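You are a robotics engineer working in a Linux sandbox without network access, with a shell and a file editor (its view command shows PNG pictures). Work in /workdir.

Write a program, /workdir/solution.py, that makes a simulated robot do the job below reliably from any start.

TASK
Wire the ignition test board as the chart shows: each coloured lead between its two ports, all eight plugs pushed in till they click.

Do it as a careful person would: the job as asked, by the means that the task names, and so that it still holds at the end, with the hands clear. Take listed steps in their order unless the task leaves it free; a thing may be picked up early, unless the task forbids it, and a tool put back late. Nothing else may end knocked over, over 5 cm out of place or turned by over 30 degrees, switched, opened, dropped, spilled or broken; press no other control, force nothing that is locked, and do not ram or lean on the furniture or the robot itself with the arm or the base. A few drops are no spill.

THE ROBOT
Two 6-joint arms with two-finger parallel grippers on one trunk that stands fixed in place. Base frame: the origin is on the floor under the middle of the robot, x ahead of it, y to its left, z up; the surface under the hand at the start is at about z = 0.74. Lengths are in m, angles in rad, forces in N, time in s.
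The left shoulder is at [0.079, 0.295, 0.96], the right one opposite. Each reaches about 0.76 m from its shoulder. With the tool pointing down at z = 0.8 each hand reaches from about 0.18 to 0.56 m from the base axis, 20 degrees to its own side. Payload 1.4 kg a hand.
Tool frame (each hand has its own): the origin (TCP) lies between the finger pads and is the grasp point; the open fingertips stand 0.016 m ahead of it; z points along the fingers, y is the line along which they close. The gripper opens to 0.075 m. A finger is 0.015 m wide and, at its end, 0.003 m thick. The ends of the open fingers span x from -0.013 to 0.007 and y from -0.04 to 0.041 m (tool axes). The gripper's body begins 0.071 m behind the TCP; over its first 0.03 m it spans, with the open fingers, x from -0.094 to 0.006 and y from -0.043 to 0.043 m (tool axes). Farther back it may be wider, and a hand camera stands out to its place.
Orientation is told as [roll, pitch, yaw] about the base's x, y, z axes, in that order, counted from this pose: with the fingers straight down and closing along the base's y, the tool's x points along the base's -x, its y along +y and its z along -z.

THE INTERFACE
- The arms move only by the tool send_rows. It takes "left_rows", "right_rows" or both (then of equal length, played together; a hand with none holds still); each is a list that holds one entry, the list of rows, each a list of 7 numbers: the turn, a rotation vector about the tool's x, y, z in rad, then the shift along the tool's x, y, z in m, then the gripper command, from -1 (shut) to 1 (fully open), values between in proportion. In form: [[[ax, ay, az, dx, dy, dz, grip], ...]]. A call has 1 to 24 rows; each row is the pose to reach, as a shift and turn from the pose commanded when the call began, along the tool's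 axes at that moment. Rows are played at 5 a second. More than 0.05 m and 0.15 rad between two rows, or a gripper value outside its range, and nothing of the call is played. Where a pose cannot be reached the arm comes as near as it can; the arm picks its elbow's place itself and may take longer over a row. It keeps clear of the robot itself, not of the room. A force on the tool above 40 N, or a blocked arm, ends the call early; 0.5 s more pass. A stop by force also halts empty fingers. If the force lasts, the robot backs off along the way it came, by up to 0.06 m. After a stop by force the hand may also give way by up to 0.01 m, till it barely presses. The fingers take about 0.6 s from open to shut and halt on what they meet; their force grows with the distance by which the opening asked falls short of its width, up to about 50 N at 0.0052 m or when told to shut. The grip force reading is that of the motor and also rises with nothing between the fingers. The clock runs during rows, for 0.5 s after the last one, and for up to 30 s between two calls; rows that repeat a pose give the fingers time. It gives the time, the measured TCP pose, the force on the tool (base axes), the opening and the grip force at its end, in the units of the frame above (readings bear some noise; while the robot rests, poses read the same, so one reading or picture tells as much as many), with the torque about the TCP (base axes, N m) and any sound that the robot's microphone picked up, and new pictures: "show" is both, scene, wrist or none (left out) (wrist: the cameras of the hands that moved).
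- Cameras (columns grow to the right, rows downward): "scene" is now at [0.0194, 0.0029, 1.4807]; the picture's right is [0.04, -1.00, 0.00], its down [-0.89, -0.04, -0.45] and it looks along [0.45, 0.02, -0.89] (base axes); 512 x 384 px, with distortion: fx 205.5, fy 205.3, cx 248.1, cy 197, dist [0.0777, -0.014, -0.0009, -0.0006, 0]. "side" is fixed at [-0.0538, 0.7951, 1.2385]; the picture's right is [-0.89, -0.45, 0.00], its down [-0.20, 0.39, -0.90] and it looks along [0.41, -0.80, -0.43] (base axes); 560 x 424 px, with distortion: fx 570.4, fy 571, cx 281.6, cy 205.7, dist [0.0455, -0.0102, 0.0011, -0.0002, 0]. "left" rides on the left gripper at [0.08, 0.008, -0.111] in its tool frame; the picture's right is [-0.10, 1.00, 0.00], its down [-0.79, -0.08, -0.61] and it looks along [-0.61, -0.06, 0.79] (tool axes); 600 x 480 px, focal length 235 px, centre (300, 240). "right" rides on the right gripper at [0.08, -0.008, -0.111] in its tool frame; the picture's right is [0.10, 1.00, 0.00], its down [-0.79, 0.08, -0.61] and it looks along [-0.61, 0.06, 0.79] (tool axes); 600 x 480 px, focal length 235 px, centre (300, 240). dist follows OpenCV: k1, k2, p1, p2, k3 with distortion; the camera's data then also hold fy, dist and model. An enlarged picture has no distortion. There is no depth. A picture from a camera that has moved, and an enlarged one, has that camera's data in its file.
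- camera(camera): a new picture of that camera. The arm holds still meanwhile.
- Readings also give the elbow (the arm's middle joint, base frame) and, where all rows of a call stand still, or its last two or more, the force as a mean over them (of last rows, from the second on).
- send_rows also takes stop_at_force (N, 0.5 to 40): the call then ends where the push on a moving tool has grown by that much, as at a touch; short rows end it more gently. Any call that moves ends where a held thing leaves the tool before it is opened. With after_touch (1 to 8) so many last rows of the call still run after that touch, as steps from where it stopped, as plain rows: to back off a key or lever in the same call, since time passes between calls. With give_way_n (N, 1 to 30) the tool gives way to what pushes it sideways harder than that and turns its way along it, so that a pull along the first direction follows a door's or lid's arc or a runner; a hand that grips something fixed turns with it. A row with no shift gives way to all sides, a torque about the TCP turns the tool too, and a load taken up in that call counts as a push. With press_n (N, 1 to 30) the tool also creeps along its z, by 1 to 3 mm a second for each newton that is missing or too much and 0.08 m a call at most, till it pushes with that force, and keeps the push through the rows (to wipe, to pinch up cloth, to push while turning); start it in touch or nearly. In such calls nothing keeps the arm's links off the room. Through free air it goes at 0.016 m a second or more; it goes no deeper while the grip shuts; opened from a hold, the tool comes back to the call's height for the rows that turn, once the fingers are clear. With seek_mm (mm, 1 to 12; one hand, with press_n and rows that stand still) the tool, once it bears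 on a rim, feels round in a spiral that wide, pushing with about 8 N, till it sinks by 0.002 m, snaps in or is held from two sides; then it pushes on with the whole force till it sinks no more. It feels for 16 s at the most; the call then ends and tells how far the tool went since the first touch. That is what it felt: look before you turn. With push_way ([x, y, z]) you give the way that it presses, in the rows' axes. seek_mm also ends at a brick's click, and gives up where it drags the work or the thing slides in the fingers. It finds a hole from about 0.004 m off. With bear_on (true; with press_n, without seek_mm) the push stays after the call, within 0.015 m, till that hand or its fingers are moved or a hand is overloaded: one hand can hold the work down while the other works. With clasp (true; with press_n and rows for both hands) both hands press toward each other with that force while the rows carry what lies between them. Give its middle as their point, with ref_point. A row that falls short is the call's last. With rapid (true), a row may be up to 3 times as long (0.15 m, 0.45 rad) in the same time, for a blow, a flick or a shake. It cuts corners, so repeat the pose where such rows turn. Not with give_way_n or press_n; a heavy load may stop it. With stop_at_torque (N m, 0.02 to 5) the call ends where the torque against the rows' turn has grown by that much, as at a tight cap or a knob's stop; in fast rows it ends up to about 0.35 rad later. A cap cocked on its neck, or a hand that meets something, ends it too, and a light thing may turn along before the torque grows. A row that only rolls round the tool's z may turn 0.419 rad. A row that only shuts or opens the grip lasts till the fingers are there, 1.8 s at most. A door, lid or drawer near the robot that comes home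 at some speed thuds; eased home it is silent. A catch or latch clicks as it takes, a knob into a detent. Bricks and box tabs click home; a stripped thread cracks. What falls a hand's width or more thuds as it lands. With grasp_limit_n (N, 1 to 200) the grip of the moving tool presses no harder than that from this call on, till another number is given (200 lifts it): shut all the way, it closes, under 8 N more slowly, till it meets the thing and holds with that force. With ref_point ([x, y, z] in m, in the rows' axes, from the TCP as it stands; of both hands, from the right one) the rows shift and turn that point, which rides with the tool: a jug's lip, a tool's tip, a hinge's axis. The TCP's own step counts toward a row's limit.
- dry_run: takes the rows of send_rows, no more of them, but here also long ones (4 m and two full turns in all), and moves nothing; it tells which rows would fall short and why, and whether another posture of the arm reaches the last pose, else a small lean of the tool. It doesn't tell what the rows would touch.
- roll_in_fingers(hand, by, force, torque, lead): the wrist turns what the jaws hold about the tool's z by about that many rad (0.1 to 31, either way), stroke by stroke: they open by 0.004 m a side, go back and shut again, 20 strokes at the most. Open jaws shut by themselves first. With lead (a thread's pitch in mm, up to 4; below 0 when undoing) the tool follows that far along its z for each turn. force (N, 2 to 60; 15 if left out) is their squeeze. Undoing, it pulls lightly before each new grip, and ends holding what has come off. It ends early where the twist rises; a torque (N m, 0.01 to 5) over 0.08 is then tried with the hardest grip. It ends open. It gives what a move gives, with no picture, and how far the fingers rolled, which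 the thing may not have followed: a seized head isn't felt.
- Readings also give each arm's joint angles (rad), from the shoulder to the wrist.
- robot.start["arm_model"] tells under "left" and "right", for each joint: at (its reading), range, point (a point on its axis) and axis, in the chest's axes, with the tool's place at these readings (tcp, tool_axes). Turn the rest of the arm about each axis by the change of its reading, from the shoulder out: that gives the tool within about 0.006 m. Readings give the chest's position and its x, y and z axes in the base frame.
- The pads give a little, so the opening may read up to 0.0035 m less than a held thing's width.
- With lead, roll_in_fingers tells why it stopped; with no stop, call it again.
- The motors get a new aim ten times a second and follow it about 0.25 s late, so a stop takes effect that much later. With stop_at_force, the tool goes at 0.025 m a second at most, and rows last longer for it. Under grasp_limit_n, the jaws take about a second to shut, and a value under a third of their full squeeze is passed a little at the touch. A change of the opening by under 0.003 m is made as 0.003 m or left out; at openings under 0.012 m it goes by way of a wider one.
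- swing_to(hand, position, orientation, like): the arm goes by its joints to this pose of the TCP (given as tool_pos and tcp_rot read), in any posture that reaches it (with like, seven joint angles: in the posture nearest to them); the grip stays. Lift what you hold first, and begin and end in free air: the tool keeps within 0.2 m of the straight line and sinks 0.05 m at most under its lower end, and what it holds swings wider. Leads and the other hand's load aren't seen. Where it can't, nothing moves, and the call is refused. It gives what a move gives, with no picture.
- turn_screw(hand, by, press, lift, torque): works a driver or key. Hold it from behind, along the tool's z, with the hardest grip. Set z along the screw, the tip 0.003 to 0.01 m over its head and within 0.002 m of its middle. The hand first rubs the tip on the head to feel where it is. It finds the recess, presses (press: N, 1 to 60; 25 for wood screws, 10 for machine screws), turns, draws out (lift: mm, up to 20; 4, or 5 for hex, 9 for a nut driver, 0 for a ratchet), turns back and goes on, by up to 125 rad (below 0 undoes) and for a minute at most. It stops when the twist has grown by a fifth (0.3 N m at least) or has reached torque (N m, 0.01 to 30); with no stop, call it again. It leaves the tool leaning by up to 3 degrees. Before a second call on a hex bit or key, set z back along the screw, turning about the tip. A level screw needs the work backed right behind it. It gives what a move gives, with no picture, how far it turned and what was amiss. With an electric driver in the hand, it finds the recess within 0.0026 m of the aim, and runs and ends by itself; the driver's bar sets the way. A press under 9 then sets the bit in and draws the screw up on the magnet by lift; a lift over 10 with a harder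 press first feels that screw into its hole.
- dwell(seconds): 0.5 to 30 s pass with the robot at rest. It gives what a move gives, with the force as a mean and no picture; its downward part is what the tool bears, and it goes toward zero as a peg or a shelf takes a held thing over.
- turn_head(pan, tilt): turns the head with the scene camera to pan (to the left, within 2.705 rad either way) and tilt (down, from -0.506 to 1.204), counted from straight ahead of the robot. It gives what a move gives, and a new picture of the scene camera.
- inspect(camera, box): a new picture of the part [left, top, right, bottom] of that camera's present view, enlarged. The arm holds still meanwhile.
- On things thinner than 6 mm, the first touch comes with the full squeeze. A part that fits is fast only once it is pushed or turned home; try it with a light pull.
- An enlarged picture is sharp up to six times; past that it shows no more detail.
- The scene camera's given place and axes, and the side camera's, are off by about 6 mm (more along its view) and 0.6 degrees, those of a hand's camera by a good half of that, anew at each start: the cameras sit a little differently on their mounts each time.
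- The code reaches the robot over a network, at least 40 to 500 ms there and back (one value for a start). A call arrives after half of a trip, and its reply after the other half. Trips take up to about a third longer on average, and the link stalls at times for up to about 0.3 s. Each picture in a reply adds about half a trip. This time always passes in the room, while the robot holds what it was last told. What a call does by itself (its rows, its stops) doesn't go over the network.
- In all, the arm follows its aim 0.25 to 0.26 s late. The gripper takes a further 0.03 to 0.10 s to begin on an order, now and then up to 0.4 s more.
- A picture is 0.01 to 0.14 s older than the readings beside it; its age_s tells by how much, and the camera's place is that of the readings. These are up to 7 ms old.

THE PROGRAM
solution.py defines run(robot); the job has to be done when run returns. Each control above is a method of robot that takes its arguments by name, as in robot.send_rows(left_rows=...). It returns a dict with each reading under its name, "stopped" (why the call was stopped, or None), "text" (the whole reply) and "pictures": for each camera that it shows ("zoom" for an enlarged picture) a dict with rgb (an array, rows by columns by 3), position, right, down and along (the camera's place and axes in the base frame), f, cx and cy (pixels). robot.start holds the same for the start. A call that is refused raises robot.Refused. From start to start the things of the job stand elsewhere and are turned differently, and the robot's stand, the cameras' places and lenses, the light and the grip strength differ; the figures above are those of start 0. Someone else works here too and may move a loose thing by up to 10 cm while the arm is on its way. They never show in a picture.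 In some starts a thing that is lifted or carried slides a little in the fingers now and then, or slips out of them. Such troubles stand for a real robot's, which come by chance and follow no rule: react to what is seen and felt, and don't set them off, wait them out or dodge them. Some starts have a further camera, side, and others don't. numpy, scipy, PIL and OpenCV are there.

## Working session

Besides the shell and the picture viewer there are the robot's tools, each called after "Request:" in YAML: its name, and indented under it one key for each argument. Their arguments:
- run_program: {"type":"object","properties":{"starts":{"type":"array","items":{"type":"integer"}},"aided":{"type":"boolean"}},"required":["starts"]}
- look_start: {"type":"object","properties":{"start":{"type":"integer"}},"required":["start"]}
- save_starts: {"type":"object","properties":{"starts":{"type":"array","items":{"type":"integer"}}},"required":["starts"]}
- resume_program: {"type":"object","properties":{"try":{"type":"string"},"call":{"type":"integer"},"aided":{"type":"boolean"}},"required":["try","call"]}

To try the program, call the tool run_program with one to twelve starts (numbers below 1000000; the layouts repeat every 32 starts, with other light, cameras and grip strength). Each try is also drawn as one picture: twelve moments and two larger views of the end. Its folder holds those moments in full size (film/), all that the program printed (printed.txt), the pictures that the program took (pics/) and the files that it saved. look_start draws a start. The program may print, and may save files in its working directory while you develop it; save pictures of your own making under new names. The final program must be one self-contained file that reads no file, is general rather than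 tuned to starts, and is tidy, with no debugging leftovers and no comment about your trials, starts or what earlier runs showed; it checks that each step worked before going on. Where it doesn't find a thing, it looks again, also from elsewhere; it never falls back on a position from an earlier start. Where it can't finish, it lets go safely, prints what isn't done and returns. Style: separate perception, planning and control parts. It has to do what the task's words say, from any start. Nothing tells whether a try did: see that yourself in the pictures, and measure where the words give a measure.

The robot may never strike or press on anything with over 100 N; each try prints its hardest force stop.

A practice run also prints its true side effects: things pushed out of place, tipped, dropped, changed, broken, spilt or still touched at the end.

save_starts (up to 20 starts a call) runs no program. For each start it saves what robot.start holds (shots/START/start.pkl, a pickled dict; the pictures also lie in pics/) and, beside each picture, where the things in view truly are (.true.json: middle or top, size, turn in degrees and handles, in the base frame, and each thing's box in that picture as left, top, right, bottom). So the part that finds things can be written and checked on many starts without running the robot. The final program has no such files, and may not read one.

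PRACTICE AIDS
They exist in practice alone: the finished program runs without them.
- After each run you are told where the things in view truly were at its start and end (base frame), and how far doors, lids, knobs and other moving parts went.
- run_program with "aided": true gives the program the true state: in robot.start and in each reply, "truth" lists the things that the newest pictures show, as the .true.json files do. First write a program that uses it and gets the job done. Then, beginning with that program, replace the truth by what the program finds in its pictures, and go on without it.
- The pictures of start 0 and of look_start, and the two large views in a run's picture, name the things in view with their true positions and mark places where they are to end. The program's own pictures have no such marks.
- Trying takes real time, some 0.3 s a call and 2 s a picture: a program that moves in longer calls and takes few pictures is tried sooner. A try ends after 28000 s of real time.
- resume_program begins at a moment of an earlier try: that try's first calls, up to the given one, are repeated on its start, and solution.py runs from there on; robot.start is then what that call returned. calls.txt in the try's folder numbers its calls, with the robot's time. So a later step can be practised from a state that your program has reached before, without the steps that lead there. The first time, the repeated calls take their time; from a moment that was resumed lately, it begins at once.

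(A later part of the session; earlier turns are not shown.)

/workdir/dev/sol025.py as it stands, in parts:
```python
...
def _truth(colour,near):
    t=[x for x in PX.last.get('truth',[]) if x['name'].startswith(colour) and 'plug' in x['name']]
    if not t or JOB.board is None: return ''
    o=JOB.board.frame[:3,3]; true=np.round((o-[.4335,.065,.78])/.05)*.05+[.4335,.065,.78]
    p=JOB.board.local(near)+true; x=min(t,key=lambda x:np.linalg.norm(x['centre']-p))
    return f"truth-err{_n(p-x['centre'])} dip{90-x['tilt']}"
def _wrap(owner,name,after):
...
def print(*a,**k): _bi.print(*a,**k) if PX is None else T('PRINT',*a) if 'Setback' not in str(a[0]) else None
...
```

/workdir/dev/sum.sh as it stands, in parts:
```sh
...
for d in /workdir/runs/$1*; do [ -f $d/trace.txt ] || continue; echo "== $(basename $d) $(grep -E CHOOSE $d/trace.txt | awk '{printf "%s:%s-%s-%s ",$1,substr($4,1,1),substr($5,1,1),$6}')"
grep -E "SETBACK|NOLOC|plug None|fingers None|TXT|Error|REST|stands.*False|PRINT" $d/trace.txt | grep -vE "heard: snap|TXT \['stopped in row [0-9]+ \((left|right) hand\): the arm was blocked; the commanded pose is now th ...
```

View /workdir/dev/out.png

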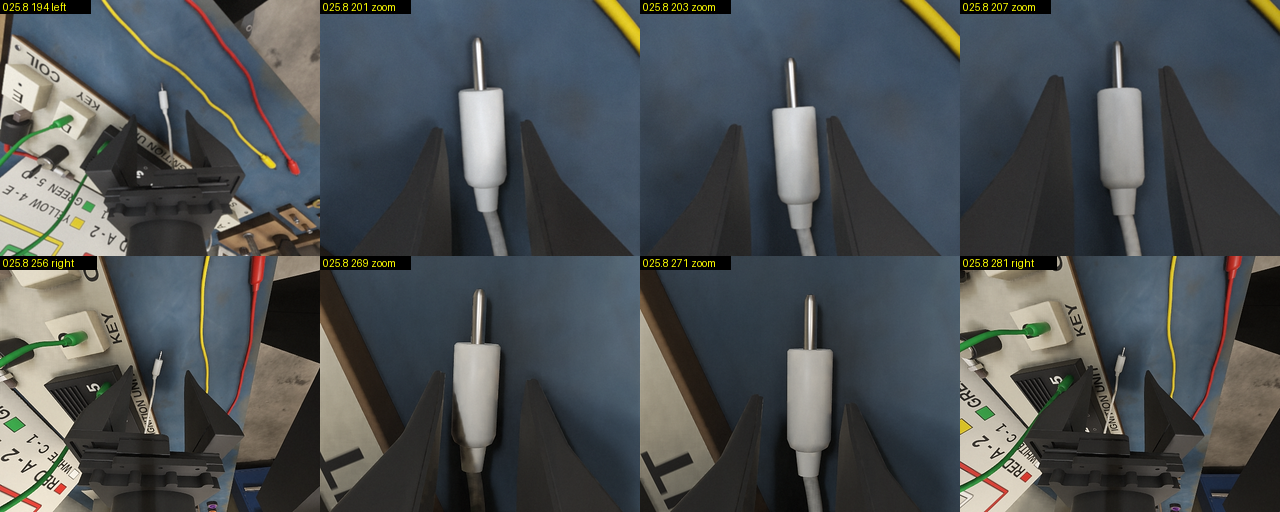

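```bash
cd /workdir; p(){ awk -v a=$2 -v b=$3 '$1>=a && $1<=b' runs/025_start$1/trace.txt | grep -v stands | sed 's/; the commanded pose is now the measured one//; s/ crowd.*//; s/truth-err/e/' | cut -c1-150; echo; }; p 1 120 145; p 2 330 410; p 3 79 160; p 3 269 296; p 6 612 637
```

```text
120 CHOOSE t=149 right green D 3.63 [-78.8 -99.1 -34.7] hd-95 dip-0 e[1.1 -0.9 -0.7] dip0 lean25 roll12 c2.1
122  loc  err[-13.4 5.1 6.2][-1.2 -1.6 0.3]
123  plug [-79.5 -98.6 -34.9] hd-91 dip3 sh0.74 e[0.9 -0.4 -1.2] dip0 miss [4.1 -5.4 -66.0]
123  replan lean29 roll12 c0.7
125  plug [-78.0 -99.4 -34.7] hd-91 dip4 sh0.79 e[2.4 -1.2 -1.0] dip0 miss [3.2 0.4 -24.2]
125  replan lean33 roll12 c0.6
127  plug [-79.0 -98.1 -34.2] hd-91 dip3 sh0.77 e[1.4 0.1 -0.5] dip0 miss [-1.5 -1.8 -9.4]
129  plug [-78.1 -99.6 -34.1] hd-91 dip3 sh0.74 e[2.3 -1.5 -0.4] dip0 miss [0.5 -1.0 -3.9]
131  plug [-77.9 -99.7 -33.9] hd-91 dip3 sh0.74 e[2.4 -1.6 -0.2] dip0 miss [2.1 1.8 -3.1]
133  plug [-76.9 -100.3 -35.4] hd-92 dip-3 sh0.77 e[3.4 -2.1 -1.1] dip0 miss [4.2 4.1 -4.3]
135  plug [-78.4 -99.0 -34.9] hd-92 dip-1 sh0.74 e[0.9 -0.9 -0.8] dip0 miss [-1.6 1.7 -7.0]
137  plug [-75.3 -98.9 -35.2] hd-93 dip-1 sh0.68 e[1.9 -0.7 -1.1] dip0 miss [5.2 5.2 -4.8]
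139  plug [-74.0 -101.0 -35.4] hd-92 dip-0 sh0.75 e[2.4 -1.8 -1.3] dip1 miss [3.5 0.4 -8.7]
141  plug [-73.6 -100.7 -35.3] hd-92 dip-0 sh0.74 e[2.7 -1.5 -1.3] dip1 miss [2.3 3.1 -6.9]
143  plug [-74.2 -99.9 -35.1] hd-91 dip0 sh0.71 e[2.1 -0.7 -1.1] dip1 miss [1.4 1.9 -6.0]
145  plug [-74.8 -100.9 -35.5] hd-91 dip0 sh0.74 e[2.6 -1.7 -1.5] dip1 miss [-0.6 0.6 -6.0]
145 SETBACK could not get the fingers round the green plug

330 CHOOSE t=402 left white C -22.47 [-185.5 137.6 -34.0] hd-163 dip8 e[2.5 0.9 -1.8] dip17 lean33 roll-0 c0.0
332  loc  err[-6.1 11.1 0.9][-0.3 -0.8 -1.7]
333  plug [-187.3 136.5 -31.3] hd-165 dip16 sh0.78 e[0.7 0.1 0.1] dip17 miss [5.4 4.3 -50.8]
333  replan lean33 roll0 c0.0
335  plug [-186.6 137.4 -31.2] hd-165 dip16 sh0.81 e[1.5 0.9 0.2] dip17 miss [5.0 2.9 -18.3]
335  replan lean33 roll0 c0.0
337  plug [-186.3 137.9 -32.3] hd-164 dip11 sh0.78 e[0.7 1.3 -0.4] dip12 miss [2.6 -0.1 -10.2]
339  plug [-184.4 138.6 -33.2] hd-164 dip6 sh0.81 e[1.5 1.1 0.2] dip6 miss [-1.0 -0.3 -11.2]
341  plug [-183.4 139.3 -34.0] hd-165 dip-0 sh0.79 e[1.4 0.7 0.0] dip0 miss [-0.9 1.3 -2.2]
343  plug [-181.7 141.3 -33.2] hd-166 dip-1 sh0.81 e[2.1 0.9 0.9] dip-1 miss [-1.1 2.8 -2.6]
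345  plug [-175.6 142.8 -32.7] hd-166 dip-1 sh0.71 e[2.2 -0.6 1.4] dip-1 miss [-1.6 4.6 -2.8]
347  plug [-173.9 146.8 -32.7] hd-169 dip0 sh0.75 e[1.9 0.6 1.3] dip0 miss [-3.1 4.0 -10.8]
349  plug [-175.9 148.1 -33.5] hd-171 dip1 sh0.77 e[0.8 0.1 0.4] dip0 miss [-2.1 2.4 -12.5]
351  plug [-176.7 150.4 -33.6] hd-170 dip1 sh0.82 e[2.0 0.4 0.3] dip0 miss [-3.0 2.4 -9.1]
353  plug [-173.1 152.5 -33.6] hd-172 dip2 sh0.79 e[1.6 0.6 0.2] dip0 miss [-6.1 2.3 -8.1]
355  plug [-174.9 152.2 -33.5] hd-170 dip0 sh0.79 e[1.9 0.1 0.4] dip0 miss [-0.2 -0.4 -9.0]
355 SETBACK could not get the fingers round the white plug
358 CHOOSE t=435 left white C -27.47 [-192.1 156.5 -34.8] hd-173 dip3 e[1.6 0.9 -1.1] dip5 lean33 roll0 c0.0
360  loc  err[-5.7 10.7 0.5][-0.5 -0.8 -1.5]
361  plug [-192.8 155.8 -32.8] hd-174 dip5 sh0.83 e[0.9 0.2 0.7] dip5 miss [2.5 1.0 -55.5]
361  replan lean33 roll0 c0.0
363  plug [-191.7 156.7 -33.8] hd-174 dip-0 sh0.86 e[1.0 1.1 0.2] dip0 miss [-5.1 -1.5 -20.9]
365  plug [-191.6 155.7 -33.7] hd-175 dip-0 sh0.88 e[1.0 0.1 0.4] dip0 miss [-1.3 -0.6 -23.4]
365  replan lean33 roll0 c0.1
367  plug [-189.7 157.6 -33.4] hd-174 dip-1 sh0.88 e[1.0 -0.1 0.6] dip0 miss [-1.4 2.1 -8.8]
369  plug [-186.3 159.8 -33.5] hd-175 dip-1 sh0.84 e[1.4 0.3 0.6] dip0 miss [-3.6 2.5 -10.2]
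371  plug [-183.6 160.2 -33.6] hd-177 dip-1 sh0.85 e[1.0 -0.1 0.4] dip0 miss [-3.6 0.5 -8.5]
373  plug [-181.1 162.0 -33.8] hd-177 dip-0 sh0.86 e[1.5 0.7 0.2] dip0 miss [-1.5 1.1 -7.8]
375  plug [-179.7 161.9 -33.7] hd-177 dip-0 sh0.86 e[1.9 0.6 0.3] dip0 miss [-1.3 1.1 -2.6]
377  plug [-177.3 163.2 -33.5] hd-176 dip-0 sh0.83 e[1.4 -0.1 0.6] dip0 miss [-1.8 1.9 -2.6]
379  plug [-173.0 165.8 -33.4] hd-177 dip-0 sh0.87 e[2.7 0.4 0.7] dip0 miss [-2.0 3.1 -2.6]
381  plug [-169.5 168.2 -33.1] hd-175 dip-1 sh0.85 e[2.2 0.7 1.0] dip0 miss [-1.2 2.3 -8.0]
383  plug [-167.1 170.3 -33.2] hd-171 dip-1 sh0.81 e[1.6 -0.6 0.9] dip0 miss [-2.2 2.5 -8.9]
385  plug [-163.2 175.0 -33.3] hd-170 dip-1 sh0.70 e[2.5 -0.1 0.8] dip0 miss [-4.1 5.0 -8.4]
385 SETBACK could not get the fingers round the white plug
388 CHOOSE t=470 left white C -19.68 [-177.5 180.0 -34.9] hd180 dip1 e[0.2 0.0 -1.0] dip0 lean33 roll0 c0.3
390  loc  err[-5.9 10.0 0.5][-0.7 -0.7 -1.5]
391  plug [-177.6 179.0 -33.6] hd180 dip-0 sh0.84 e[0.1 -1.0 0.4] dip0 miss [3.2 0.3 -56.4]
391  replan lean29 roll0 c0.3
393  plug [-177.3 179.0 -34.2] hd180 dip-0 sh0.84 e[0.3 -1.0 -0.2] dip0 miss [-0.9 -0.3 -21.8]
393  replan lean29 roll0 c0.3
395  plug [-177.7 179.1 -34.1] hd180 dip-0 sh0.84 e[0.9 -0.8 -0.1] dip0 miss [-1.1 -0.1 -9.5]
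397  plug [-177.5 179.6 -34.0] hd179 dip-0 sh0.84 e[1.2 -1.3 0.0] dip0 miss [-0.9 0.9 -2.2]
399  plug [-173.2 182.1 -34.0] hd177 dip-0 sh0.82 e[1.4 0.4 0.0] dip0 miss [-1.8 2.4 -2.0]
400  grip 0.0 0.0101
402  held out9.6 deep3.8 y0.1 lean29.5 yaw0.5 sh0.82 w10.1 e[0.4 0.4 1.2] dip-1
404  loc tip[0.6 0.5 26.5] tilt[-0.3 -0.4] err[-11.9 9.1 -0.2][1.8 0.2 -0.7]
405  held out9.5 deep3.2 y-0.0 lean29.1 yaw0.4 sh0.90 w10.1 e[0.6 -0.3 -0.5] dip89
407  loc tip[2.9 -1.3 1.9] tilt[-3.3 0.0]
409  loc tip[-0.4 -2.7 7.8] tilt[0.1 0.3]

 79 CHOOSE t=107 left white C -25.16 [-136.7 147.2 -34.5] hd-140 dip6 e[1.3 0.5 -2.2] dip17 lean33 roll12 c0.1
 81  loc  err[12.7 1.7 2.9][2.3 3.9 -0.6]
 82  plug [-138.2 146.4 -31.9] hd-139 dip15 sh0.83 e[0.1 -0.3 -0.4] dip15 miss [-12.8 -3.0 -41.7]
 82  replan lean33 roll-0 c0.0
 84  plug [-137.8 145.0 -32.1] hd-142 dip11 sh0.78 e[0.2 -1.6 -0.3] dip12 miss [4.7 1.1 -20.0]
 84  replan lean33 roll-0 c0.0
 86  plug [-143.8 147.2 -33.5] hd-142 dip11 sh0.73 e[-0.8 -0.3 -1.6] dip11 miss [3.9 4.4 -9.5]
 88  plug [-149.0 149.0 -34.2] hd-142 dip10 sh0.76 e[-1.0 -0.6 -2.2] dip9 miss [3.0 3.7 -9.9]
 90  plug [-152.5 150.9 -34.3] hd-143 dip9 sh0.77 e[-1.6 0.4 -2.2] dip8 miss [1.9 3.3 -10.2]
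 92  plug [-155.0 151.7 -35.1] hd-146 dip8 sh0.77 e[-1.3 0.5 -2.9] dip8 miss [1.6 2.7 -8.3]
 94  plug [-158.7 151.5 -34.4] hd-150 dip8 sh0.81 e[-2.3 -0.4 -2.2] dip8 miss [2.5 2.5 -7.0]
 96  plug [-164.0 150.5 -34.8] hd-155 dip7 sh0.79 e[-2.8 -0.9 -2.5] dip7 miss [3.9 1.9 -9.2]
 98  plug [-170.5 146.7 -35.2] hd-161 dip5 sh0.84 e[-3.5 -2.2 -2.7] dip6 miss [5.8 -0.2 -9.8]
100  plug [-175.6 144.0 -36.9] hd-167 dip-0 sh0.83 e[-3.8 -2.3 -2.9] dip1 miss [5.3 -1.9 -10.8]
102  plug [-184.8 141.5 -38.6] hd-177 dip-2 sh0.79 e[-6.1 -2.9 -4.4] dip0 miss [7.5 -2.5 -11.0]
104  plug [-190.3 137.3 -40.1] hd174 dip-3 sh0.74 e[-7.6 -4.1 -5.8] dip0 miss [3.8 -5.3 -10.9]
104 SETBACK could not get the fingers round the white plug
107 CHOOSE t=143 left white C -22.38 [-198.6 114.3 -36.0] hd-159 dip0 e[1.4 0.2 -3.0] dip15 lean33 roll-0 c0.0
109  loc  err[15.1 5.8 6.1][3.3 3.1 -1.1]
110  plug [-200.5 113.5 -30.7] hd-159 dip15 sh0.77 e[-0.2 -0.5 0.8] dip15 miss [10.3 -3.4 -50.1]
110  replan lean33 roll-30 c0.4
112  plug [-205.9 113.3 -34.1] hd-159 dip14 sh0.86 e[-5.7 -0.7 -2.6] dip15 miss [5.5 -0.1 -23.8]
114  plug [-206.4 113.5 -34.5] hd-159 dip14 sh0.86 e[-6.2 -0.5 -2.9] dip15 miss [1.7 0.1 -22.5]
114  replan lean33 roll-30 c0.5
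116  plug [-205.8 114.8 -34.5] hd-158 dip13 sh0.85 e[-6.6 1.6 -2.9] dip14 miss [-0.2 1.7 -9.9]
118  plug [-205.0 115.4 -35.6] hd-154 dip14 sh0.87 e[-7.6 1.9 -4.0] dip13 miss [-1.8 -0.8 -2.9]
120  plug [-200.4 119.3 -33.3] hd-151 dip13 sh0.87 e[-4.9 1.6 -2.6] dip13 miss [-5.4 2.2 -3.5]
122  plug [-197.2 123.6 -32.1] hd-147 dip14 sh0.87 e[-4.5 1.5 -1.6] dip15 miss [-6.9 1.5 -9.7]
124 plug None 0.23
124 plug None 0.29
124 SETBACK lost sight of the white plug
127 CHOOSE t=173 left white C -24.88 [-176.6 152.0 -35.7] hd-159 dip-0 e[0.4 -0.0 -1.7] dip2 lean33 roll-0 c0.0
129  loc  err[15.1 4.7 7.9][2.6 3.5 -1.0]
130  plug [-177.1 151.8 -33.4] hd-160 dip4 sh0.82 e[-0.1 -0.2 0.2] dip2 miss [3.6 -1.1 -52.6]
130  replan lean33 roll-0 c0.0
132  plug [-178.3 152.4 -32.3] hd-160 dip3 sh0.84 e[-1.3 0.4 1.4] dip2 miss [1.3 1.9 -21.6]
132  replan lean33 roll-0 c0.0
134  plug [-179.9 152.6 -31.8] hd-157 dip3 sh0.80 e[-1.7 2.3 1.9] dip4 miss [0.5 0.3 -8.5]
136  plug [-180.7 155.4 -31.9] hd-159 dip9 sh0.79 e[-2.6 2.3 0.2] dip8 miss [-0.1 2.7 -0.1]
137  grip 0.0 0.0107
139  held out12.8 deep6.3 y0.2 lean38.8 yaw0.4 sh0.72 w10.7 e[0.9 0.8 1.9] dip7
141  loc tip[3.2 -11.3 23.3] tilt[0.5 1.2] err[12.0 6.9 -15.6][3.5 3.8 0.9]
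142  held out12.9 deep5.5 y0.1 lean37.3 yaw0.8 sh0.83 w10.7 e[0.5 0.0 0.0] dip88
144  loc tip[1.9 -0.2 2.9] tilt[-0.4 0.3]
146  loc tip[-0.0 1.2 3.8] tilt[-0.5 0.2]
148  loc tip[-0.8 0.5 3.0] tilt[-0.3 0.0]
150  loc tip[0.3 -1.0 3.8] tilt[-0.6 0.3]
151  held out12.9 deep5.7 y0.1 lean37.7 yaw0.6 sh0.81 w10.7 e[0.3 0.3 -0.1] dip89
153  loc tip[-1.1 0.0 -0.5] tilt[-0.7 0.5]
155  loc tip[-1.3 0.0 -0.4] tilt[-0.7 0.5]
157  loc tip[-2.5 0.6 5.4] tilt[0.3 0.1]
159  loc tip[-2.0 1.9 7.3] tilt[0.1 -0.0]

269 CHOOSE t=328 right yellow 4 -21.21 [-88.2 46.2 -35.4] hd136 dip-3 e[1.1 -0.7 -2.1] dip9 lean-8 roll0 c8.5
271  loc  err[14.9 -16.4 -3.0][-3.7 3.0 0.7]
272  plug [-90.7 46.9 -30.5] hd131 dip8 sh0.79 e[-1.0 0.2 1.7] dip9 miss [2.0 10.7 -40.8]
272  replan lean25 roll-20 c1.2
274  plug [-89.2 41.8 -26.0] hd133 dip5 sh0.85 e[0.3 -4.9 6.4] dip9 miss [-7.7 1.9 -18.6]
276  plug [-89.7 41.7 -26.5] hd131 dip9 sh0.89 e[-0.0 -4.9 5.6] dip9 miss [-0.6 -1.4 -21.0]
276  replan lean33 roll-30 c0.4
278  plug [-92.3 41.8 -24.0] hd131 dip11 sh0.92 e[-1.5 -6.9 7.9] dip11 miss [1.8 -2.7 -6.2]
280  plug [-93.9 43.5 -23.7] hd132 dip8 sh0.91 e[-3.3 -5.2 8.6] dip8 miss [0.7 0.1 -10.5]
282  plug [-94.7 44.6 -24.7] hd130 dip11 sh0.88 e[-1.9 -5.0 7.2] dip12 miss [2.4 -2.3 -5.6]
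284  plug [-95.1 46.1 -24.8] hd132 dip12 sh0.87 e[-3.4 -4.6 6.9] dip13 miss [2.1 -2.0 -6.2]
286  plug [-96.4 47.7 -24.1] hd131 dip16 sh0.85 e[-2.6 -5.0 7.3] dip16 miss [2.5 -4.4 -4.1]
288  plug [-96.9 47.1 -22.9] hd129 dip9 sh0.86 e[-3.1 -3.4 9.1] dip7 miss [-0.1 0.5 -9.0]
290  plug [-97.0 44.7 -24.0] hd131 dip5 sh0.91 e[-3.3 -5.9 9.5] dip5 miss [-3.4 -2.8 -3.1]
292  plug [-96.3 43.1 -25.0] hd131 dip5 sh0.90 e[-1.7 -7.5 8.5] dip5 miss [-3.1 -0.4 -14.2]
294  plug [-96.3 43.6 -26.1] hd130 dip7 sh0.89 e[-1.5 -7.0 7.2] dip6 miss [-2.2 1.3 -16.5]
296  plug [-97.6 44.8 -25.5] hd130 dip7 sh0.90 e[-2.9 -5.8 7.8] dip7 miss [1.2 5.1 -11.2]
296 SETBACK could not get the fingers round the yellow plug

612 CHOOSE t=683 right green D -18.87 [-131.1 -182.8 -34.7] hd166 dip2 e[2.8 -1.3 -3.0] dip18 lean25 roll0 c1.1
614  loc  err[-3.0 1.5 -12.7][-1.2 -7.8 1.2]
615  plug [-134.0 -180.8 -32.6] hd168 dip18 sh0.73 e[0.0 0.4 -2.4] dip18 miss [7.1 10.8 -56.5]
615  replan lean33 roll-0 c0.0
617  plug [-132.4 -183.3 -36.2] hd168 dip19 sh0.73 e[1.7 -2.1 -6.0] dip18 miss [0.4 -3.2 -25.9]
617  replan lean33 roll-0 c0.0
619  plug [-128.8 -184.8 -35.8] hd167 dip18 sh0.72 e[5.3 -3.5 -4.5] dip17 miss [-5.8 0.1 -9.4]
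621  plug [-129.4 -183.6 -36.5] hd167 dip17 sh0.72 e[4.7 -2.4 -5.2] dip15 miss [0.5 -0.5 -10.4]
623  plug [-126.3 -184.1 -34.9] hd171 dip10 sh0.70 e[6.5 -2.2 -2.9] dip10 miss [-3.6 0.7 0.6]
625  plug [-124.8 -183.6 -33.4] hd172 dip6 sh0.75 e[6.9 -1.7 -0.1] dip6 miss [-2.5 2.6 -8.3]
627  plug [-124.2 -182.4 -31.6] hd173 dip8 sh0.74 e[7.6 -0.8 0.6] dip7 miss [-3.2 0.5 -16.1]
629  plug [-123.6 -182.4 -31.1] hd174 dip8 sh0.75 e[8.1 -0.7 1.2] dip7 miss [-3.4 0.7 -17.6]
631  plug [-123.7 -183.1 -32.1] hd174 dip8 sh0.74 e[8.0 -1.4 0.0] dip8 miss [-2.9 1.1 -14.4]
633  plug [-123.8 -182.8 -31.8] hd174 dip8 sh0.75 e[8.0 -1.2 0.4] dip8 miss [-2.9 1.0 -15.2]
635  plug [-123.3 -182.8 -31.8] hd174 dip8 sh0.74 e[8.4 -1.2 0.4] dip8 miss [-3.1 1.2 -16.3]
637  plug [-122.3 -182.4 -31.5] hd174 dip9 sh0.75 e[9.4 -0.7 0.6] dip8 miss [-3.3 1.5 -17.8]
637 SETBACK could not get the fingers round the green plug
```

```bash
cd /workdir; p(){ awk -v a=$2 -v b=$3 '$1>=a && $1<=b' runs/025_start$1/trace.txt | grep -v stands | sed 's/; the commanded pose is now the measured one//; s/ crowd.*//; s/truth-err/e/; s/, approached as far as the arm can//' | cut -c1-170; echo; }; p 0 146 175; p 3 10 30; p 3 510 525; p 8 30 50; p 6 405 474
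```

```text
146  loc tip[-1.0 0.5 3.1] tilt[-0.5 0.4]
148  loc tip[0.9 0.8 4.9] tilt[-0.5 0.4]
149  held out11.4 deep1.4 y-0.1 lean25.8 yaw-0.3 sh0.82 w10.5 e[1.3 -0.5 -0.1] dip88
151  loc tip[-0.0 -0.0 -2.1] tilt[-1.3 1.1]
152  press 5 [1.4, -0.9, 1.9] [-1.8 0.3 0.6]
153  press 9 [2.7, -1.2, 8.5] [-3.0 -1.4 0.4]
154  press 13 [-1.8, 1.1, 15.8] [-5.8 0.3 -3.0]
155  press 16 [-1.3, 1.8, 19.4] [-6.7 -0.6 -0.6]
156 TXT ['stopped in row 1 (left hand): the arm was blocked']
156  press 20 [-5.2, 1.0, 7.7] [-2.3 -0.3 5.3]
157 TXT ['stopped in row 5 (left hand): the arm was blocked']
157  press 24 [-2.7, 1.3, 5.9] [-2.6 -1.0 3.2]
158 TXT ["left hand out of reach: row 4 (row 4: the arm would meet the robot's body; short by 0.018 m and 0.07 rad)"]
158  press 29 [22.2, -7.7, -2.8] [-13.7 2.9 -1.7]
159 TXT ['stopped in row 1 (left hand): the arm was blocked']
159  press -0 [1.7, 1.0, 0.1] [-5.9 -0.3 6.5]
160  loc tip[3.9 0.6 -7.6] tilt[-0.8 -0.4]
161  held out12.1 deep0.4 y0.1 lean30.8 yaw0.4 sh0.63 w10.2 e[1.4 0.1 -0.5] dip82
162  press -0 [23.7, -8.8, -26.3] [-2.2 0.3 -25.3]
163  press -5 [22.6, -8.0, -29.3] [-1.4 0.2 -23.4]
164 TXT ['stopped in row 2 (left hand): the force on the tool passed its limit at 40 N (the readings are from after the stop)']
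164  press -10 [2.1, 0.2, 0.3] [-1.2 0.2 -26.9]
165 TXT ['stopped in row 4 (left hand): the force on the tool passed its limit at 44 N (the readings are from after the stop)']
165  press -15 [-0.2, 0.3, 0.7] [-1.5 1.0 -27.0]
166 TXT ['stopped in row 4 (left hand): the force on the tool passed its limit at 46 N (the readings are from after the stop)']
166  press -21 [0.2, 0.6, 2.5] [-2.0 1.9 -27.2]
166 SETBACK the plug sticks in port 2
167  grip 0.025 0.0248
171 CHOOSE t=266 right red 2 -28.81 [-3.5 37.9 25.6] hd-33 dip88 e[-2.8 -1.2 5.8] dip88 lean33 roll65 c0.8
173  loc  err[0.5 -5.7 -1.0][0.5 2.3 0.2]
173 SETBACK the red plug was not under the hand

 10 CHOOSE t=6 left white C 1.54 [-153.2 102.3 -35.9] hd92 dip0 e[1.1 0.1 -2.0] dip0 lean33 roll-0 c0.0
 13  loc  err[25.8 8.8 11.5][4.6 0.9 -1.0]
 14  plug [-153.6 102.1 -34.7] hd92 dip0 sh0.86 e[0.7 -0.0 -0.7] dip0 miss [-13.0 -24.6 -66.4]
 14  replan lean33 roll-0 c0.0
 16  plug [-155.9 103.5 -33.6] hd92 dip-0 sh0.88 e[-1.6 1.3 0.5] dip0 miss [2.1 -0.8 -21.2]
 16  replan lean33 roll0 c0.0
 18  plug [-155.9 105.5 -33.7] hd92 dip-1 sh0.85 e[-1.6 3.3 0.4] dip0 miss [2.1 0.3 -8.2]
 20  plug [-155.4 106.2 -33.4] hd92 dip-1 sh0.70 e[-1.1 4.1 0.7] dip0 miss [0.3 0.1 -9.8]
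 22  plug [-155.7 106.5 -33.9] hd92 dip-1 sh0.82 e[-1.3 4.4 0.3] dip0 miss [0.3 -0.5 -0.1]
 23  grip 0.0 0.0107
 25  held out11.6 deep5.8 y0.1 lean34.1 yaw0.3 sh0.75 w10.7 e[-0.8 0.6 0.6] dip0
 26 TXT ["left hand out of reach: row 16 (row 16: the arm would meet the robot's body; short by 0.004 m and 0.105 rad)"]
 26 SETBACK the left arm was stopped on its way
 26 REST [-143.3 90.1 -12.7] [0.00 0.84 0.54]
 27  press -0 [-0.1, -0.1, -2.4] [-0.2 1.3 -0.8]
 30  loc tip[139.5 16.6 -5.1] tilt[-0.2 57.3] err[26.5 11.2 11.1][4.8 1.0 -0.8]

510  held out11.6 deep-1.2 y-0.2 lean33.0 yaw0.3 sh0.85 w10.0 e[2.1 -0.2 -0.6] dip89
512  loc tip[-0.9 -0.1 -2.0] tilt[-1.1 -0.1]
513  press 5 [2.2, -0.8, 2.7] [-0.8 -1.1 0.2]
514  press 9 [2.7, -0.4, 6.6] [-1.8 -0.7 -3.9]
515  press 13 [-0.2, 0.5, 11.4] [-4.1 -1.1 -1.9]
516 TXT ['stopped in row 1 (left hand): the arm was blocked']
516  press 16 [-2.1, 1.1, 2.4] [1.3 0.3 3.7]
517 TXT ["left hand out of reach: row 4 (row 4: the arm would meet the robot's body; short by 0.034 m and 0.105 rad)", 'stopped in row 4 (left hand): the arm was blocked'
517  press 20 [-0.4, 0.5, 2.3] [0.9 -0.0 4.5]
518 TXT ["left hand out of reach: row 3 (row 3: the arm would meet the robot's body; short by 0.006 m and 0.017 rad)"]
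518  press 24 [21.3, -1.8, -8.4] [-12.2 -1.1 -1.2]
519 TXT ["left hand out of reach: row 1 (row 1: the arm would meet the robot's body; short by 0.033 m and 0.122 rad)"]
519  press 29 [17.2, -1.3, -6.8] [-12.3 -1.3 1.2]
520  press -0 [9.8, -1.8, 3.5] [-11.6 0.4 0.9]
521  loc tip[4.2 0.3 -8.4] tilt[-1.0 -1.1]
522  held out10.7 deep-1.4 y-0.2 lean32.8 yaw0.9 sh0.58 w10.0 e[0.0 0.9 -0.6] dip80
523 TXT ['stopped in row 2 (left hand): the force on the tool passed its limit at 41 N (the readings are from after the stop)']
523  press -0 [-0.3, -0.3, -0.7] [2.5 -1.9 -22.5]
524  press -5 [0.3, -1.0, 2.2] [22.3 -2.9 29.8]
525 SETBACK the left hand does not hold a plug

 30  loc tip[-0.3 0.5 6.2] tilt[0.1 -0.2]
 31  held out13.0 deep3.5 y0.2 lean31.2 yaw-0.2 sh0.84 w10.5 e[2.5 -0.4 -0.6] dip88
 33  loc tip[-0.1 -0.2 -1.2] tilt[-0.4 -0.8]
 34  press 5 [1.2, 1.8, 4.1] [-0.1 -0.6 -2.3]
 35  press 9 [3.9, 2.1, 5.6] [-2.3 1.4 -2.8]
 36  press 13 [1.2, 0.4, 11.9] [-4.9 1.7 -3.2]
 37  press 16 [0.3, 0.2, 14.3] [-5.5 2.5 -4.3]
 38 TXT ['stopped in row 1 (right hand): the arm was blocked']
 38  press 20 [-5.2, -3.3, 7.9] [-0.5 0.5 2.3]
 39 TXT ["right hand out of reach: row 4 (row 4: the arm would meet the robot's body; short by 0.007 m and 0.035 rad)", 'stopped in row 5 (right hand): the arm was blocke
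 39  press 24 [-5.0, -3.6, 6.9] [-0.7 0.3 3.5]
 40 TXT ["right hand out of reach: row 4 (row 4: the arm would meet the robot's body; short by 0.02 m and 0.07 rad)"]
 40  press 29 [23.3, 7.1, -4.8] [-11.0 0.8 -2.7]
 41  press -0 [14.9, 5.1, 1.3] [-10.9 -0.1 -3.1]
 42  loc tip[2.7 -0.0 -9.2] tilt[-1.1 -0.3]
 43  held out13.4 deep3.1 y0.2 lean35.6 yaw-0.4 sh0.58 w10.5 e[2.0 -0.1 -1.1] dip83
 44 TXT ['stopped in row 1 (right hand): the force on the tool passed its limit at 42 N (the readings are from after the stop)']
 44  press -0 [-0.4, -1.2, 2.9] [10.9 0.7 -21.2]
 45  press -5 [1.0, 0.6, -1.5] [12.0 14.4 22.5]
 47  loc tip[14.9 0.0 25.5] tilt[-2.1 -0.6] err[3.9 -23.6 -20.2][-6.9 2.1 0.6]
 48  held out14.0 deep2.4 y0.2 lean36.2 yaw-0.3 sh0.77 w10.3 e[2.4 0.3 -1.1] dip88
 50  loc tip[12.5 -1.6 2.1] tilt[-2.0 -1.1]

405  loc tip[-0.0 -1.5 2.8] tilt[1.9 0.1]
407  loc tip[0.5 -0.9 3.9] tilt[1.9 0.0]
408  held out13.4 deep4.1 y-0.1 lean37.9 yaw0.2 sh0.72 w10.0 e[2.0 0.3 -1.3] dip90
410  loc tip[-0.9 1.7 -1.1] tilt[2.6 0.1]
411  press 5 [2.3, 0.5, 3.2] [-0.9 -0.0 1.8]
412  press 9 [0.4, 1.3, 10.2] [-2.3 -1.2 1.5]
413  press 13 [-3.2, -0.2, 15.5] [-4.1 -0.7 1.2]
414  press 16 [-3.5, 0.3, 19.6] [-5.2 0.6 1.8]
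415 TXT ['stopped in row 1 (left hand): the arm was blocked']
415  press 20 [0.5, -0.5, 0.7] [5.5 -0.3 13.7]
416  press 24 [0.8, 0.2, 21.1] [-61.8 20.4 -54.8]
417 TXT ["left hand out of reach: row 1 (row 1: the arm would meet the robot's body; short by 0.03 m and 0.087 rad)", 'stopped in row 1 (left hand): the arm was blocked']
417  press 29 [-0.8, 1.4, 0.5] [-44.1 18.3 -29.4]
418  press -0 [-11.3, 1.6, 8.8] [-27.2 10.4 -23.1]
419  loc tip[32.5 -10.2 -37.6] tilt[-4.2 2.6]
420  press -0 [1.0, -0.5, 0.9] [-7.3 0.8 -12.7]
421  press -5 [-0.6, 1.2, -0.3] [14.7 -6.7 10.3]
422  press -10 [0.5, 0.2, -2.0] [38.2 -12.5 40.4]
424  loc tip[12.7 -2.1 16.6] tilt[-3.6 0.7] err[-4.9 -0.2 5.1][0.6 -1.7 -0.5]
425  held out11.8 deep2.2 y-0.3 lean33.1 yaw-0.2 sh0.62 w10.0 e[8.5 0.2 -3.4] dip64
427  loc tip[9.3 -0.8 -4.1] tilt[-1.9 -0.3]
429  loc tip[6.0 0.0 -6.3] tilt[-1.9 -0.2]
431  loc tip[6.6 -1.2 -5.3] tilt[-1.9 -0.1]
433  loc tip[6.7 -2.5 -6.7] tilt[-2.0 -0.1]
435  loc tip[5.2 -1.7 -5.9] tilt[-1.7 -0.3]
437  loc tip[3.7 -1.4 -3.7] tilt[-1.8 -0.1]
439  loc tip[5.1 -1.1 -5.5] tilt[-1.9 -0.2]
441  loc tip[4.4 -1.1 -3.2] tilt[-1.7 -0.2]
443  loc tip[4.5 -0.2 -3.4] tilt[-1.6 -0.2]
445  loc tip[5.8 -1.4 -5.6] tilt[-1.7 -0.2]
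447  loc tip[7.3 -2.1 -13.8] tilt[-2.8 0.2]
449  loc tip[7.6 -2.2 -14.1] tilt[-3.1 0.3]
451  loc tip[5.3 -2.5 -4.8] tilt[-1.7 -0.3]
453  loc tip[-1.5 -0.1 2.2] tilt[-0.6 -0.7]
454  held out11.0 deep2.2 y-0.4 lean30.7 yaw-0.9 sh0.63 w10.0 e[7.5 -0.9 -2.2] dip72
456  loc tip[-0.2 -0.3 6.3] tilt[-0.4 -0.4]
457  held out9.9 deep2.3 y-0.3 lean21.3 yaw-0.2 sh0.74 w10.0 e[5.1 -0.0 -1.3] dip74
459  loc tip[2.3 -0.0 7.9] tilt[-0.3 -0.0]
461  loc tip[-1.4 -0.2 5.7] tilt[-0.2 0.1]
462  held out10.0 deep4.6 y-0.1 lean17.5 yaw0.0 sh0.85 w10.0 e[2.5 -0.2 -0.5] dip84
462 SETBACK the plug sits badly in the hand
462 REST [-130.1 222.8 -13.0] [0.09 0.83 0.54]
463  press -0 [0.5, -0.4, -2.5] [-1.2 1.0 -1.3]
466  loc tip[139.7 -40.6 -5.5] tilt[6.8 54.7] err[2.2 -1.5 0.8][-0.8 -1.4 -0.3]
468  grip 0.025 0.0251
470 TXT ['heard: thud, thud']
```

View /workdir/runs/025_start6/film.png

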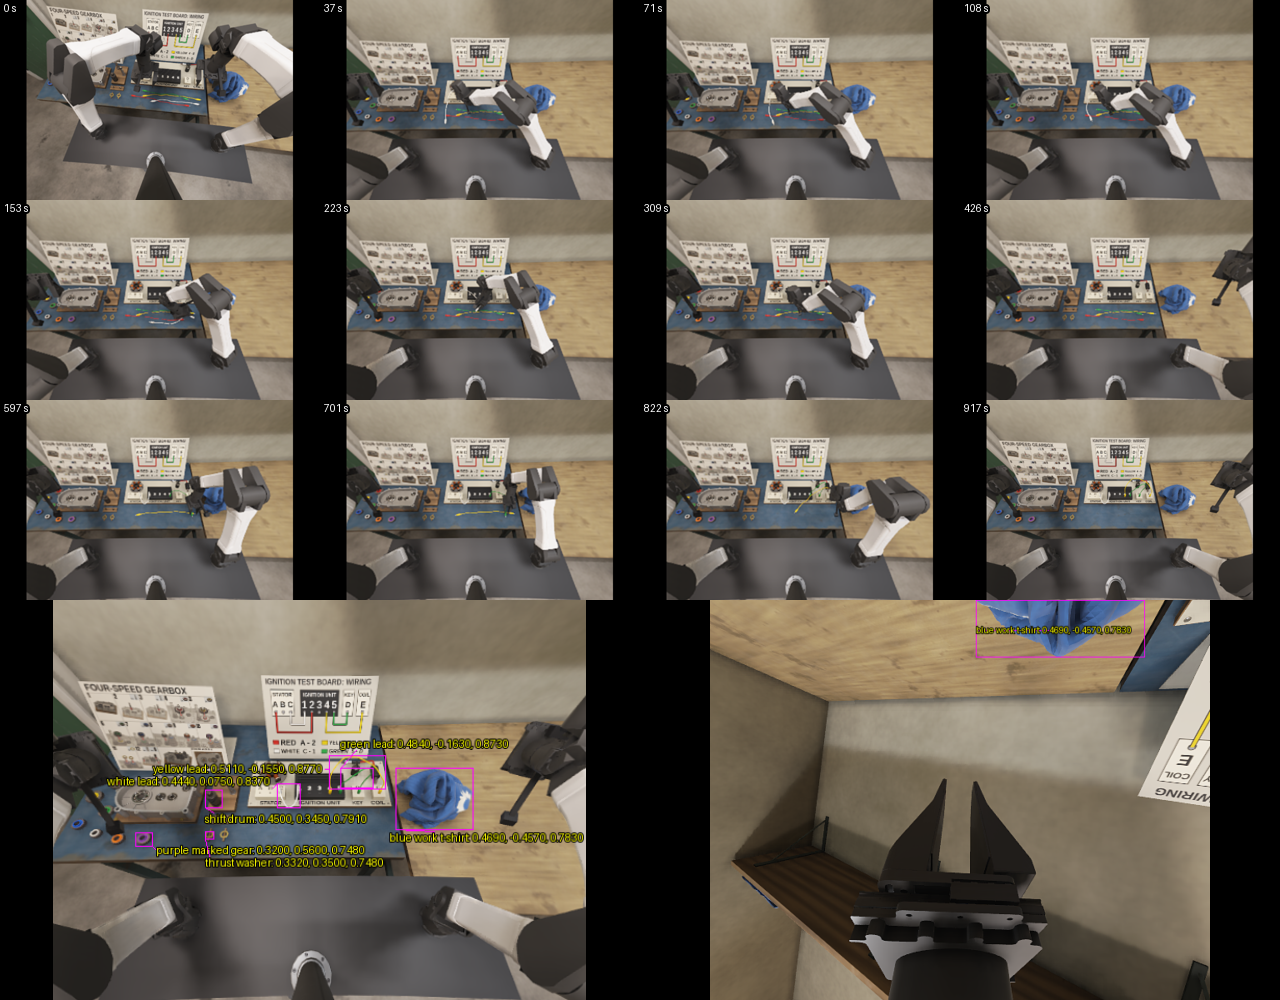

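```bash
cd /workdir; cat > dev/pushes.py <<'E'
import sys,glob,re
for run in sys.argv[1:]:
  for d in sorted(glob.glob(f'/workdir/runs/{run}*')):
    try: L=open(d+'/trace.txt').read().split('\n')
    except: continue
    held=loc=ch=''; i=0
    while i<len(L):
        l=L[i]
        if 'CHOOSE' in l: w=l.split(); ch=w[3][0]+w[4][0]+w[5]
        if ' held ' in l: held=' '.join(l.split()[2:4]+l.split()[5:6])
        if ' loc tip' in l: loc=l.split('loc ')[1].split(' err')[0]
        if ' press 5 ' in l:
            seq=[];j=i;flag=''
            while j<len(L) and (' press' in L[j] or 'TXT' in L[j]) and 'press -' not in L[j]:
                if 'TXT' in L[j]: flag=('S' if 'snap' in L[j] else '')+('B' if 'blocked' in L[j] else '')+('R' if 'reach' in L[j] else '')
                else:
                    m=re.search(r'press (\d+) \[(.*?)\]',L[j]); f=eval(m[2]); seq.append(f'{m[1]}:{f[2]:.0f}{flag}'); flag=''
                j+=1
            after=next((x.split('loc ')[1] for x in L[j:j+4] if ' loc ' in x),'')
            print(d[-10:].replace('_start','.').strip('/s'),l.split()[0],ch,held,loc.replace('tilt',''),' '.join(seq[2:]) or seq[-1],after.split(' tilt')[0])
            i=j
        else: i+=1
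E
python3 dev/pushes.py 025
```

```text
025.0 41 lwC out12.3 deep3.9 lean31.4 tip[-0.4 -0.2 -1.4] [-2.7 -0.1] 13:12S tip[0.8 -0.1 -14.6]
025.0 77 lw1 out12.6 deep5.6 lean30.6 tip[-0.1 0.1 -2.5] [-1.3 0.8] 13:10S tip[0.2 -0.1 -14.4]
025.0 114 lrA out12.1 deep4.0 lean32.8 tip[-0.2 0.6 -2.0] [-1.7 -0.2] 13:-6SB tip[-0.8 0.1 -13.6]
025.0 152 lr2 out11.4 deep1.4 lean25.8 tip[-0.0 -0.0 -2.1] [-1.3 1.1] 13:16 16:19 20:8B 24:6B 29:-3R tip[3.9 0.6 -7.6]
025.0 199 lr2 out12.3 deep8.8 lean43.3 tip[-0.2 0.7 -2.0] [-0.2 0.6] 13:11S tip[-0.7 -0.0 -14.7]
025.0 234 ryE out11.1 deep5.1 lean34.7 tip[-1.2 -0.1 -1.1] [-0.3 -0.6] 13:11S tip[0.2 0.1 -14.2]
025.0 290 ry4 out12.0 deep4.9 lean28.5 tip[0.7 0.0 -2.1] [-0.5 -1.1] 13:15 16:-2SB tip[0.1 -0.1 -14.4]
025.0 323 rgD out12.9 deep5.0 lean29.6 tip[-0.4 0.5 -1.6] [0.0 -0.4] 13:12 16:2B 20:8SB tip[0.2 0.0 -14.3]
025.0 379 rg5 out9.7 deep3.3 lean28.4 tip[-0.9 0.2 -2.0] [-0.6 -0.5] 13:2B 16:2B 20:5SB tip[-1.0 -0.1 -14.0]
025.1 69 lwC out12.3 deep3.0 lean31.5 tip[-0.3 -0.6 -1.4] [-1.0 0.4] 13:1B 16:-6SB tip[-1.2 0.0 -14.5]
025.1 110 lw1 out9.2 deep4.8 lean29.9 tip[0.9 -0.2 -1.1] [-0.8 0.1] 13:2B 16:-2SB tip[-0.4 0.2 -14.4]
025.1 173 lrA out11.4 deep3.3 lean33.1 tip[-0.6 0.2 -2.4] [-2.2 0.4] 13:3B 16:1B 20:-3SB tip[-0.8 0.1 -14.8]
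025.1 259 lr2 out11.9 deep4.8 lean33.5 tip[0.4 0.0 -1.4] [-0.5 0.4] 13:1B 16:2B 20:-3SB tip[0.1 0.1 -14.4]
025.1 302 ryE out10.7 deep3.8 lean30.7 tip[0.1 -1.3 -1.1] [-3.3 -0.7] 13:2B 16:-0SB tip[0.1 0.0 -14.7]
025.1 363 ry4 out9.4 deep4.5 lean31.7 tip[0.8 0.0 -2.3] [-1.1 -0.7] 13:2B 16:0B 20:-1SB tip[0.9 0.1 -14.4]
025.1 407 rgD out9.2 deep1.1 lean24.7 tip[-1.0 -1.1 -1.3] [-1.5 -0.3] 13:2B 16:-0B 20:-2SB tip[0.3 -0.1 -14.3]
025.1 453 rg5 out11.8 deep2.5 lean27.2 tip[-0.5 0.6 -1.3] [-0.7 -0.1] 13:3B 16:-2B 20:2B 24:4B 29:8B tip[0.7 -0.2 -8.4]
025.1 476 rg5 out11.9 deep2.9 lean29.8 tip[0.1 -0.1 -2.5] [-1.5 -1.3] 13:2B 16:2B 20:-4SB tip[-0.2 -0.0 -14.5]
025.2 41 rgD out12.6 deep2.3 lean27.1 tip[-0.7 0.1 -1.7] [-0.7 -0.1] 13:3B 16:-3SB tip[-1.7 0.0 -14.4]
025.2 82 ly4 out11.4 deep5.1 lean32.8 tip[-0.5 -0.3 -2.0] [-0.5 0.2] 13:2B 16:2SB tip[0.0 -0.2 -14.4]
025.2 117 lg5 out11.8 deep3.4 lean27.0 tip[-0.1 0.6 -1.7] [-1.9 1.6] 13:1B 16:0B 20:-5SB tip[0.3 -0.2 -14.4]
025.2 159 ryE out11.5 deep1.8 lean32.8 tip[-1.6 -1.4 -1.1] [-0.5 0.1] 13:14 16:3B 20:-1B 24:8B 29:6B tip[-3.8 -0.4 -8.5]
025.2 190 ryE out11.3 deep1.5 lean31.5 tip[-1.3 -0.0 -1.0] [0.5 -0.4] 13:2B 16:-0B 20:-1B 24:7B 29:8B tip[-3.2 -0.4 -8.1]
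025.2 236 ryE out12.6 deep2.1 lean24.4 tip[-1.2 -1.0 -1.5] [-1.0 -0.2] 13:14 16:0B 20:2B 24:6B 29:9B tip[-1.1 -0.1 -10.0]
025.2 273 ryE out13.5 deep1.6 lean33.0 tip[-2.1 -0.2 -4.4] [-2.4 -0.9] 13:18 16:0SB tip[-1.2 0.3 -14.2]
025.2 321 rw1 out11.0 deep2.1 lean31.9 tip[-2.0 -1.0 -2.0] [-2.0 0.4] 13:2SB tip[-1.9 -0.2 -14.8]
025.2 448 lwC out9.3 deep3.3 lean26.4 tip[1.5 0.4 -1.8] [-3.4 0.2] 13:-0SB tip[1.8 -0.2 -14.3]
025.2 492 lrA out10.3 deep2.7 lean32.2 tip[-0.0 0.7 -1.5] [-1.3 0.1] 13:2B 16:0B 20:3B 24:12B 29:10B tip[0.6 -0.1 -8.5]
025.2 528 lrA out10.9 deep3.1 lean36.4 tip[-0.9 0.1 -2.7] [-2.2 -0.2] 13:2B 16:3SB tip[-1.4 0.2 -14.8]
025.2 565 lr2 out10.2 deep4.3 lean32.4 tip[0.1 -0.0 -2.4] [-1.2 0.3] 13:14 16:1SB tip[0.2 -0.1 -14.4]
025.3 69 rw1 out14.6 deep0.3 lean31.3 tip[-0.8 0.3 -2.2] [-1.0 -1.9] 13:13 16:-1SB tip[-0.5 -0.0 -14.6]
025.3 178 lwC out12.9 deep5.8 lean37.7 tip[-0.1 0.5 -1.5] [-0.7 0.2] 13:9 16:13S tip[0.8 -0.1 -14.3]
025.3 219 rgD out11.6 deep2.6 lean28.4 tip[-0.4 -0.6 -1.7] [-1.7 -0.2] 13:13 16:15S tip[-0.3 -0.1 -14.6]
025.3 259 ryE out13.4 deep1.7 lean31.6 tip[-1.3 -1.4 -1.2] [-1.7 -0.5] 13:11 16:15S tip[-0.9 0.1 -14.6]
025.3 409 rg5 out11.4 deep2.2 lean26.2 tip[-1.6 -0.7 -1.8] [-1.2 -0.9] 13:13 16:15S tip[-1.9 -0.2 -14.3]
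025.3 470 ly4 out9.2 deep2.4 lean29.9 tip[-0.4 -0.2 -2.1] [-1.2 1.4] 13:16 16:-1SB tip[-1.0 -0.1 -14.6]
025.3 513 lrA out11.6 deep-1.2 lean33.0 tip[-0.9 -0.1 -2.0] [-1.1 -0.1] 13:11 16:2B 20:2BR 24:-8R 29:-7R tip[4.2 0.3 -8.4]
025.3 586 lr2 out10.5 deep3.1 lean30.8 tip[0.0 0.4 -1.5] [-0.9 0.8] 13:13 16:16 20:5SB tip[-0.9 -0.0 -14.6]
025.3 647 lrA out10.3 deep6.7 lean30.7 tip[-0.7 0.2 -2.6] [-2.5 0.1] 13:14 16:13 20:9SBR tip[-0.4 0.1 -14.6]
025.6 75 rwC out12.4 deep4.3 lean32.3 tip[1.5 0.0 -2.4] [0.6 0.0] 13:-0B 16:-1B 20:-4B 24:5B 29:7B tip[1.1 -0.1 -8.5]
025.6 128 rwC out12.7 deep1.3 lean32.0 tip[-1.7 0.9 -2.0] [0.4 -0.9] 13:-0B 16:-1B 20:-4B 24:-2B 29:6B tip[-2.4 -0.4 -10.0]
025.6 179 lwC out12.2 deep5.4 lean28.5 tip[-0.4 1.2 -1.0] [-0.9 0.4] 13:15 16:-4SB tip[0.7 -0.1 -14.4]
025.6 261 rw1 out11.8 deep4.8 lean27.7 tip[-0.1 -0.4 -1.2] [-1.0 -0.1] 13:-1B 16:-2B 20:-5B 24:4B 29:4B tip[3.0 -0.3 -8.4]
025.6 305 rw1 out12.9 deep1.7 lean34.5 tip[-1.3 0.3 -2.1] [0.8 0.6] 13:-1B 16:-2B 20:-3B 24:-2B 29:8B tip[-2.5 -0.4 -10.0]
025.6 366 rw1 out8.1 deep2.4 lean23.4 tip[-0.5 -0.0 -1.1] [-2.3 -2.1] 13:-1B 16:-1B 20:-5SB tip[0.6 -0.1 -13.2]
025.6 411 lrA out13.4 deep4.1 lean37.9 tip[-0.9 1.7 -1.1] [2.6 0.1] 13:16 16:20 20:1B 24:21 29:0BR tip[32.5 -10.2 -37.6]
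025.6 505 lg5 out10.3 deep5.1 lean32.1 tip[-0.5 0.4 -1.1] [-1.2 -0.8] 13:0B 16:0SB tip[0.9 -0.1 -14.4]
025.6 553 rgD out12.4 deep2.2 lean31.0 tip[-1.1 0.2 -1.2] [-1.3 -0.0] 13:1B 16:-0B 20:-5B 24:-0B 29:2BR tip[1.8 -0.6 -8.2]
025.6 589 rgD out13.2 deep0.2 lean37.4 tip[-0.7 0.3 -1.8] [-2.7 -2.0] 13:-1B 16:-1B 20:0B 24:0B 29:-1B tip[21.0 5.8 -28.1]
025.6 669 rgD out10.7 deep3.5 lean28.7 tip[-0.5 0.2 -1.6] [-1.7 -0.2] 13:1B 16:-1B 20:6B 24:4B 29:4BR tip[2.0 -0.2 -7.6]
025.6 694 rgD out11.4 deep3.2 lean34.5 tip[0.1 0.7 -1.6] [-1.7 -0.6] 13:0B 16:-3SB tip[-1.1 -0.1 -14.8]
025.6 744 ryE out10.2 deep1.9 lean30.9 tip[-1.4 -0.2 -1.8] [-1.8 -0.1] 13:2B 16:-5SB tip[-1.5 0.1 -14.2]
025.6 807 ry4 out9.4 deep3.8 lean31.0 tip[-0.7 0.8 -1.6] [-2.7 -0.7] 13:2B 16:-4SB tip[-1.0 -0.2 -14.7]
025.8 34 rgD out13.0 deep3.5 lean31.2 tip[-0.1 -0.2 -1.2] [-0.4 -0.8] 13:12 16:14 20:8B 24:7BR 29:-5R tip[2.7 -0.0 -9.2]
025.8 61 rgD out14.3 deep2.5 lean38.3 tip[-0.8 0.7 -1.2] [0.7 0.2] 13:10 16:5B 20:3SB tip[-2.1 -0.1 -14.9]
025.8 99 rg5 out9.7 deep5.7 lean29.2 tip[0.1 -0.1 -1.6] [-1.7 -0.8] 13:16 16:-1SB tip[-0.7 -0.0 -14.8]
025.8 147 lwC out12.6 deep4.1 lean32.9 tip[0.2 -1.0 -1.0] [-1.7 0.7] 13:15 16:14S tip[0.5 -0.2 -14.2]
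```

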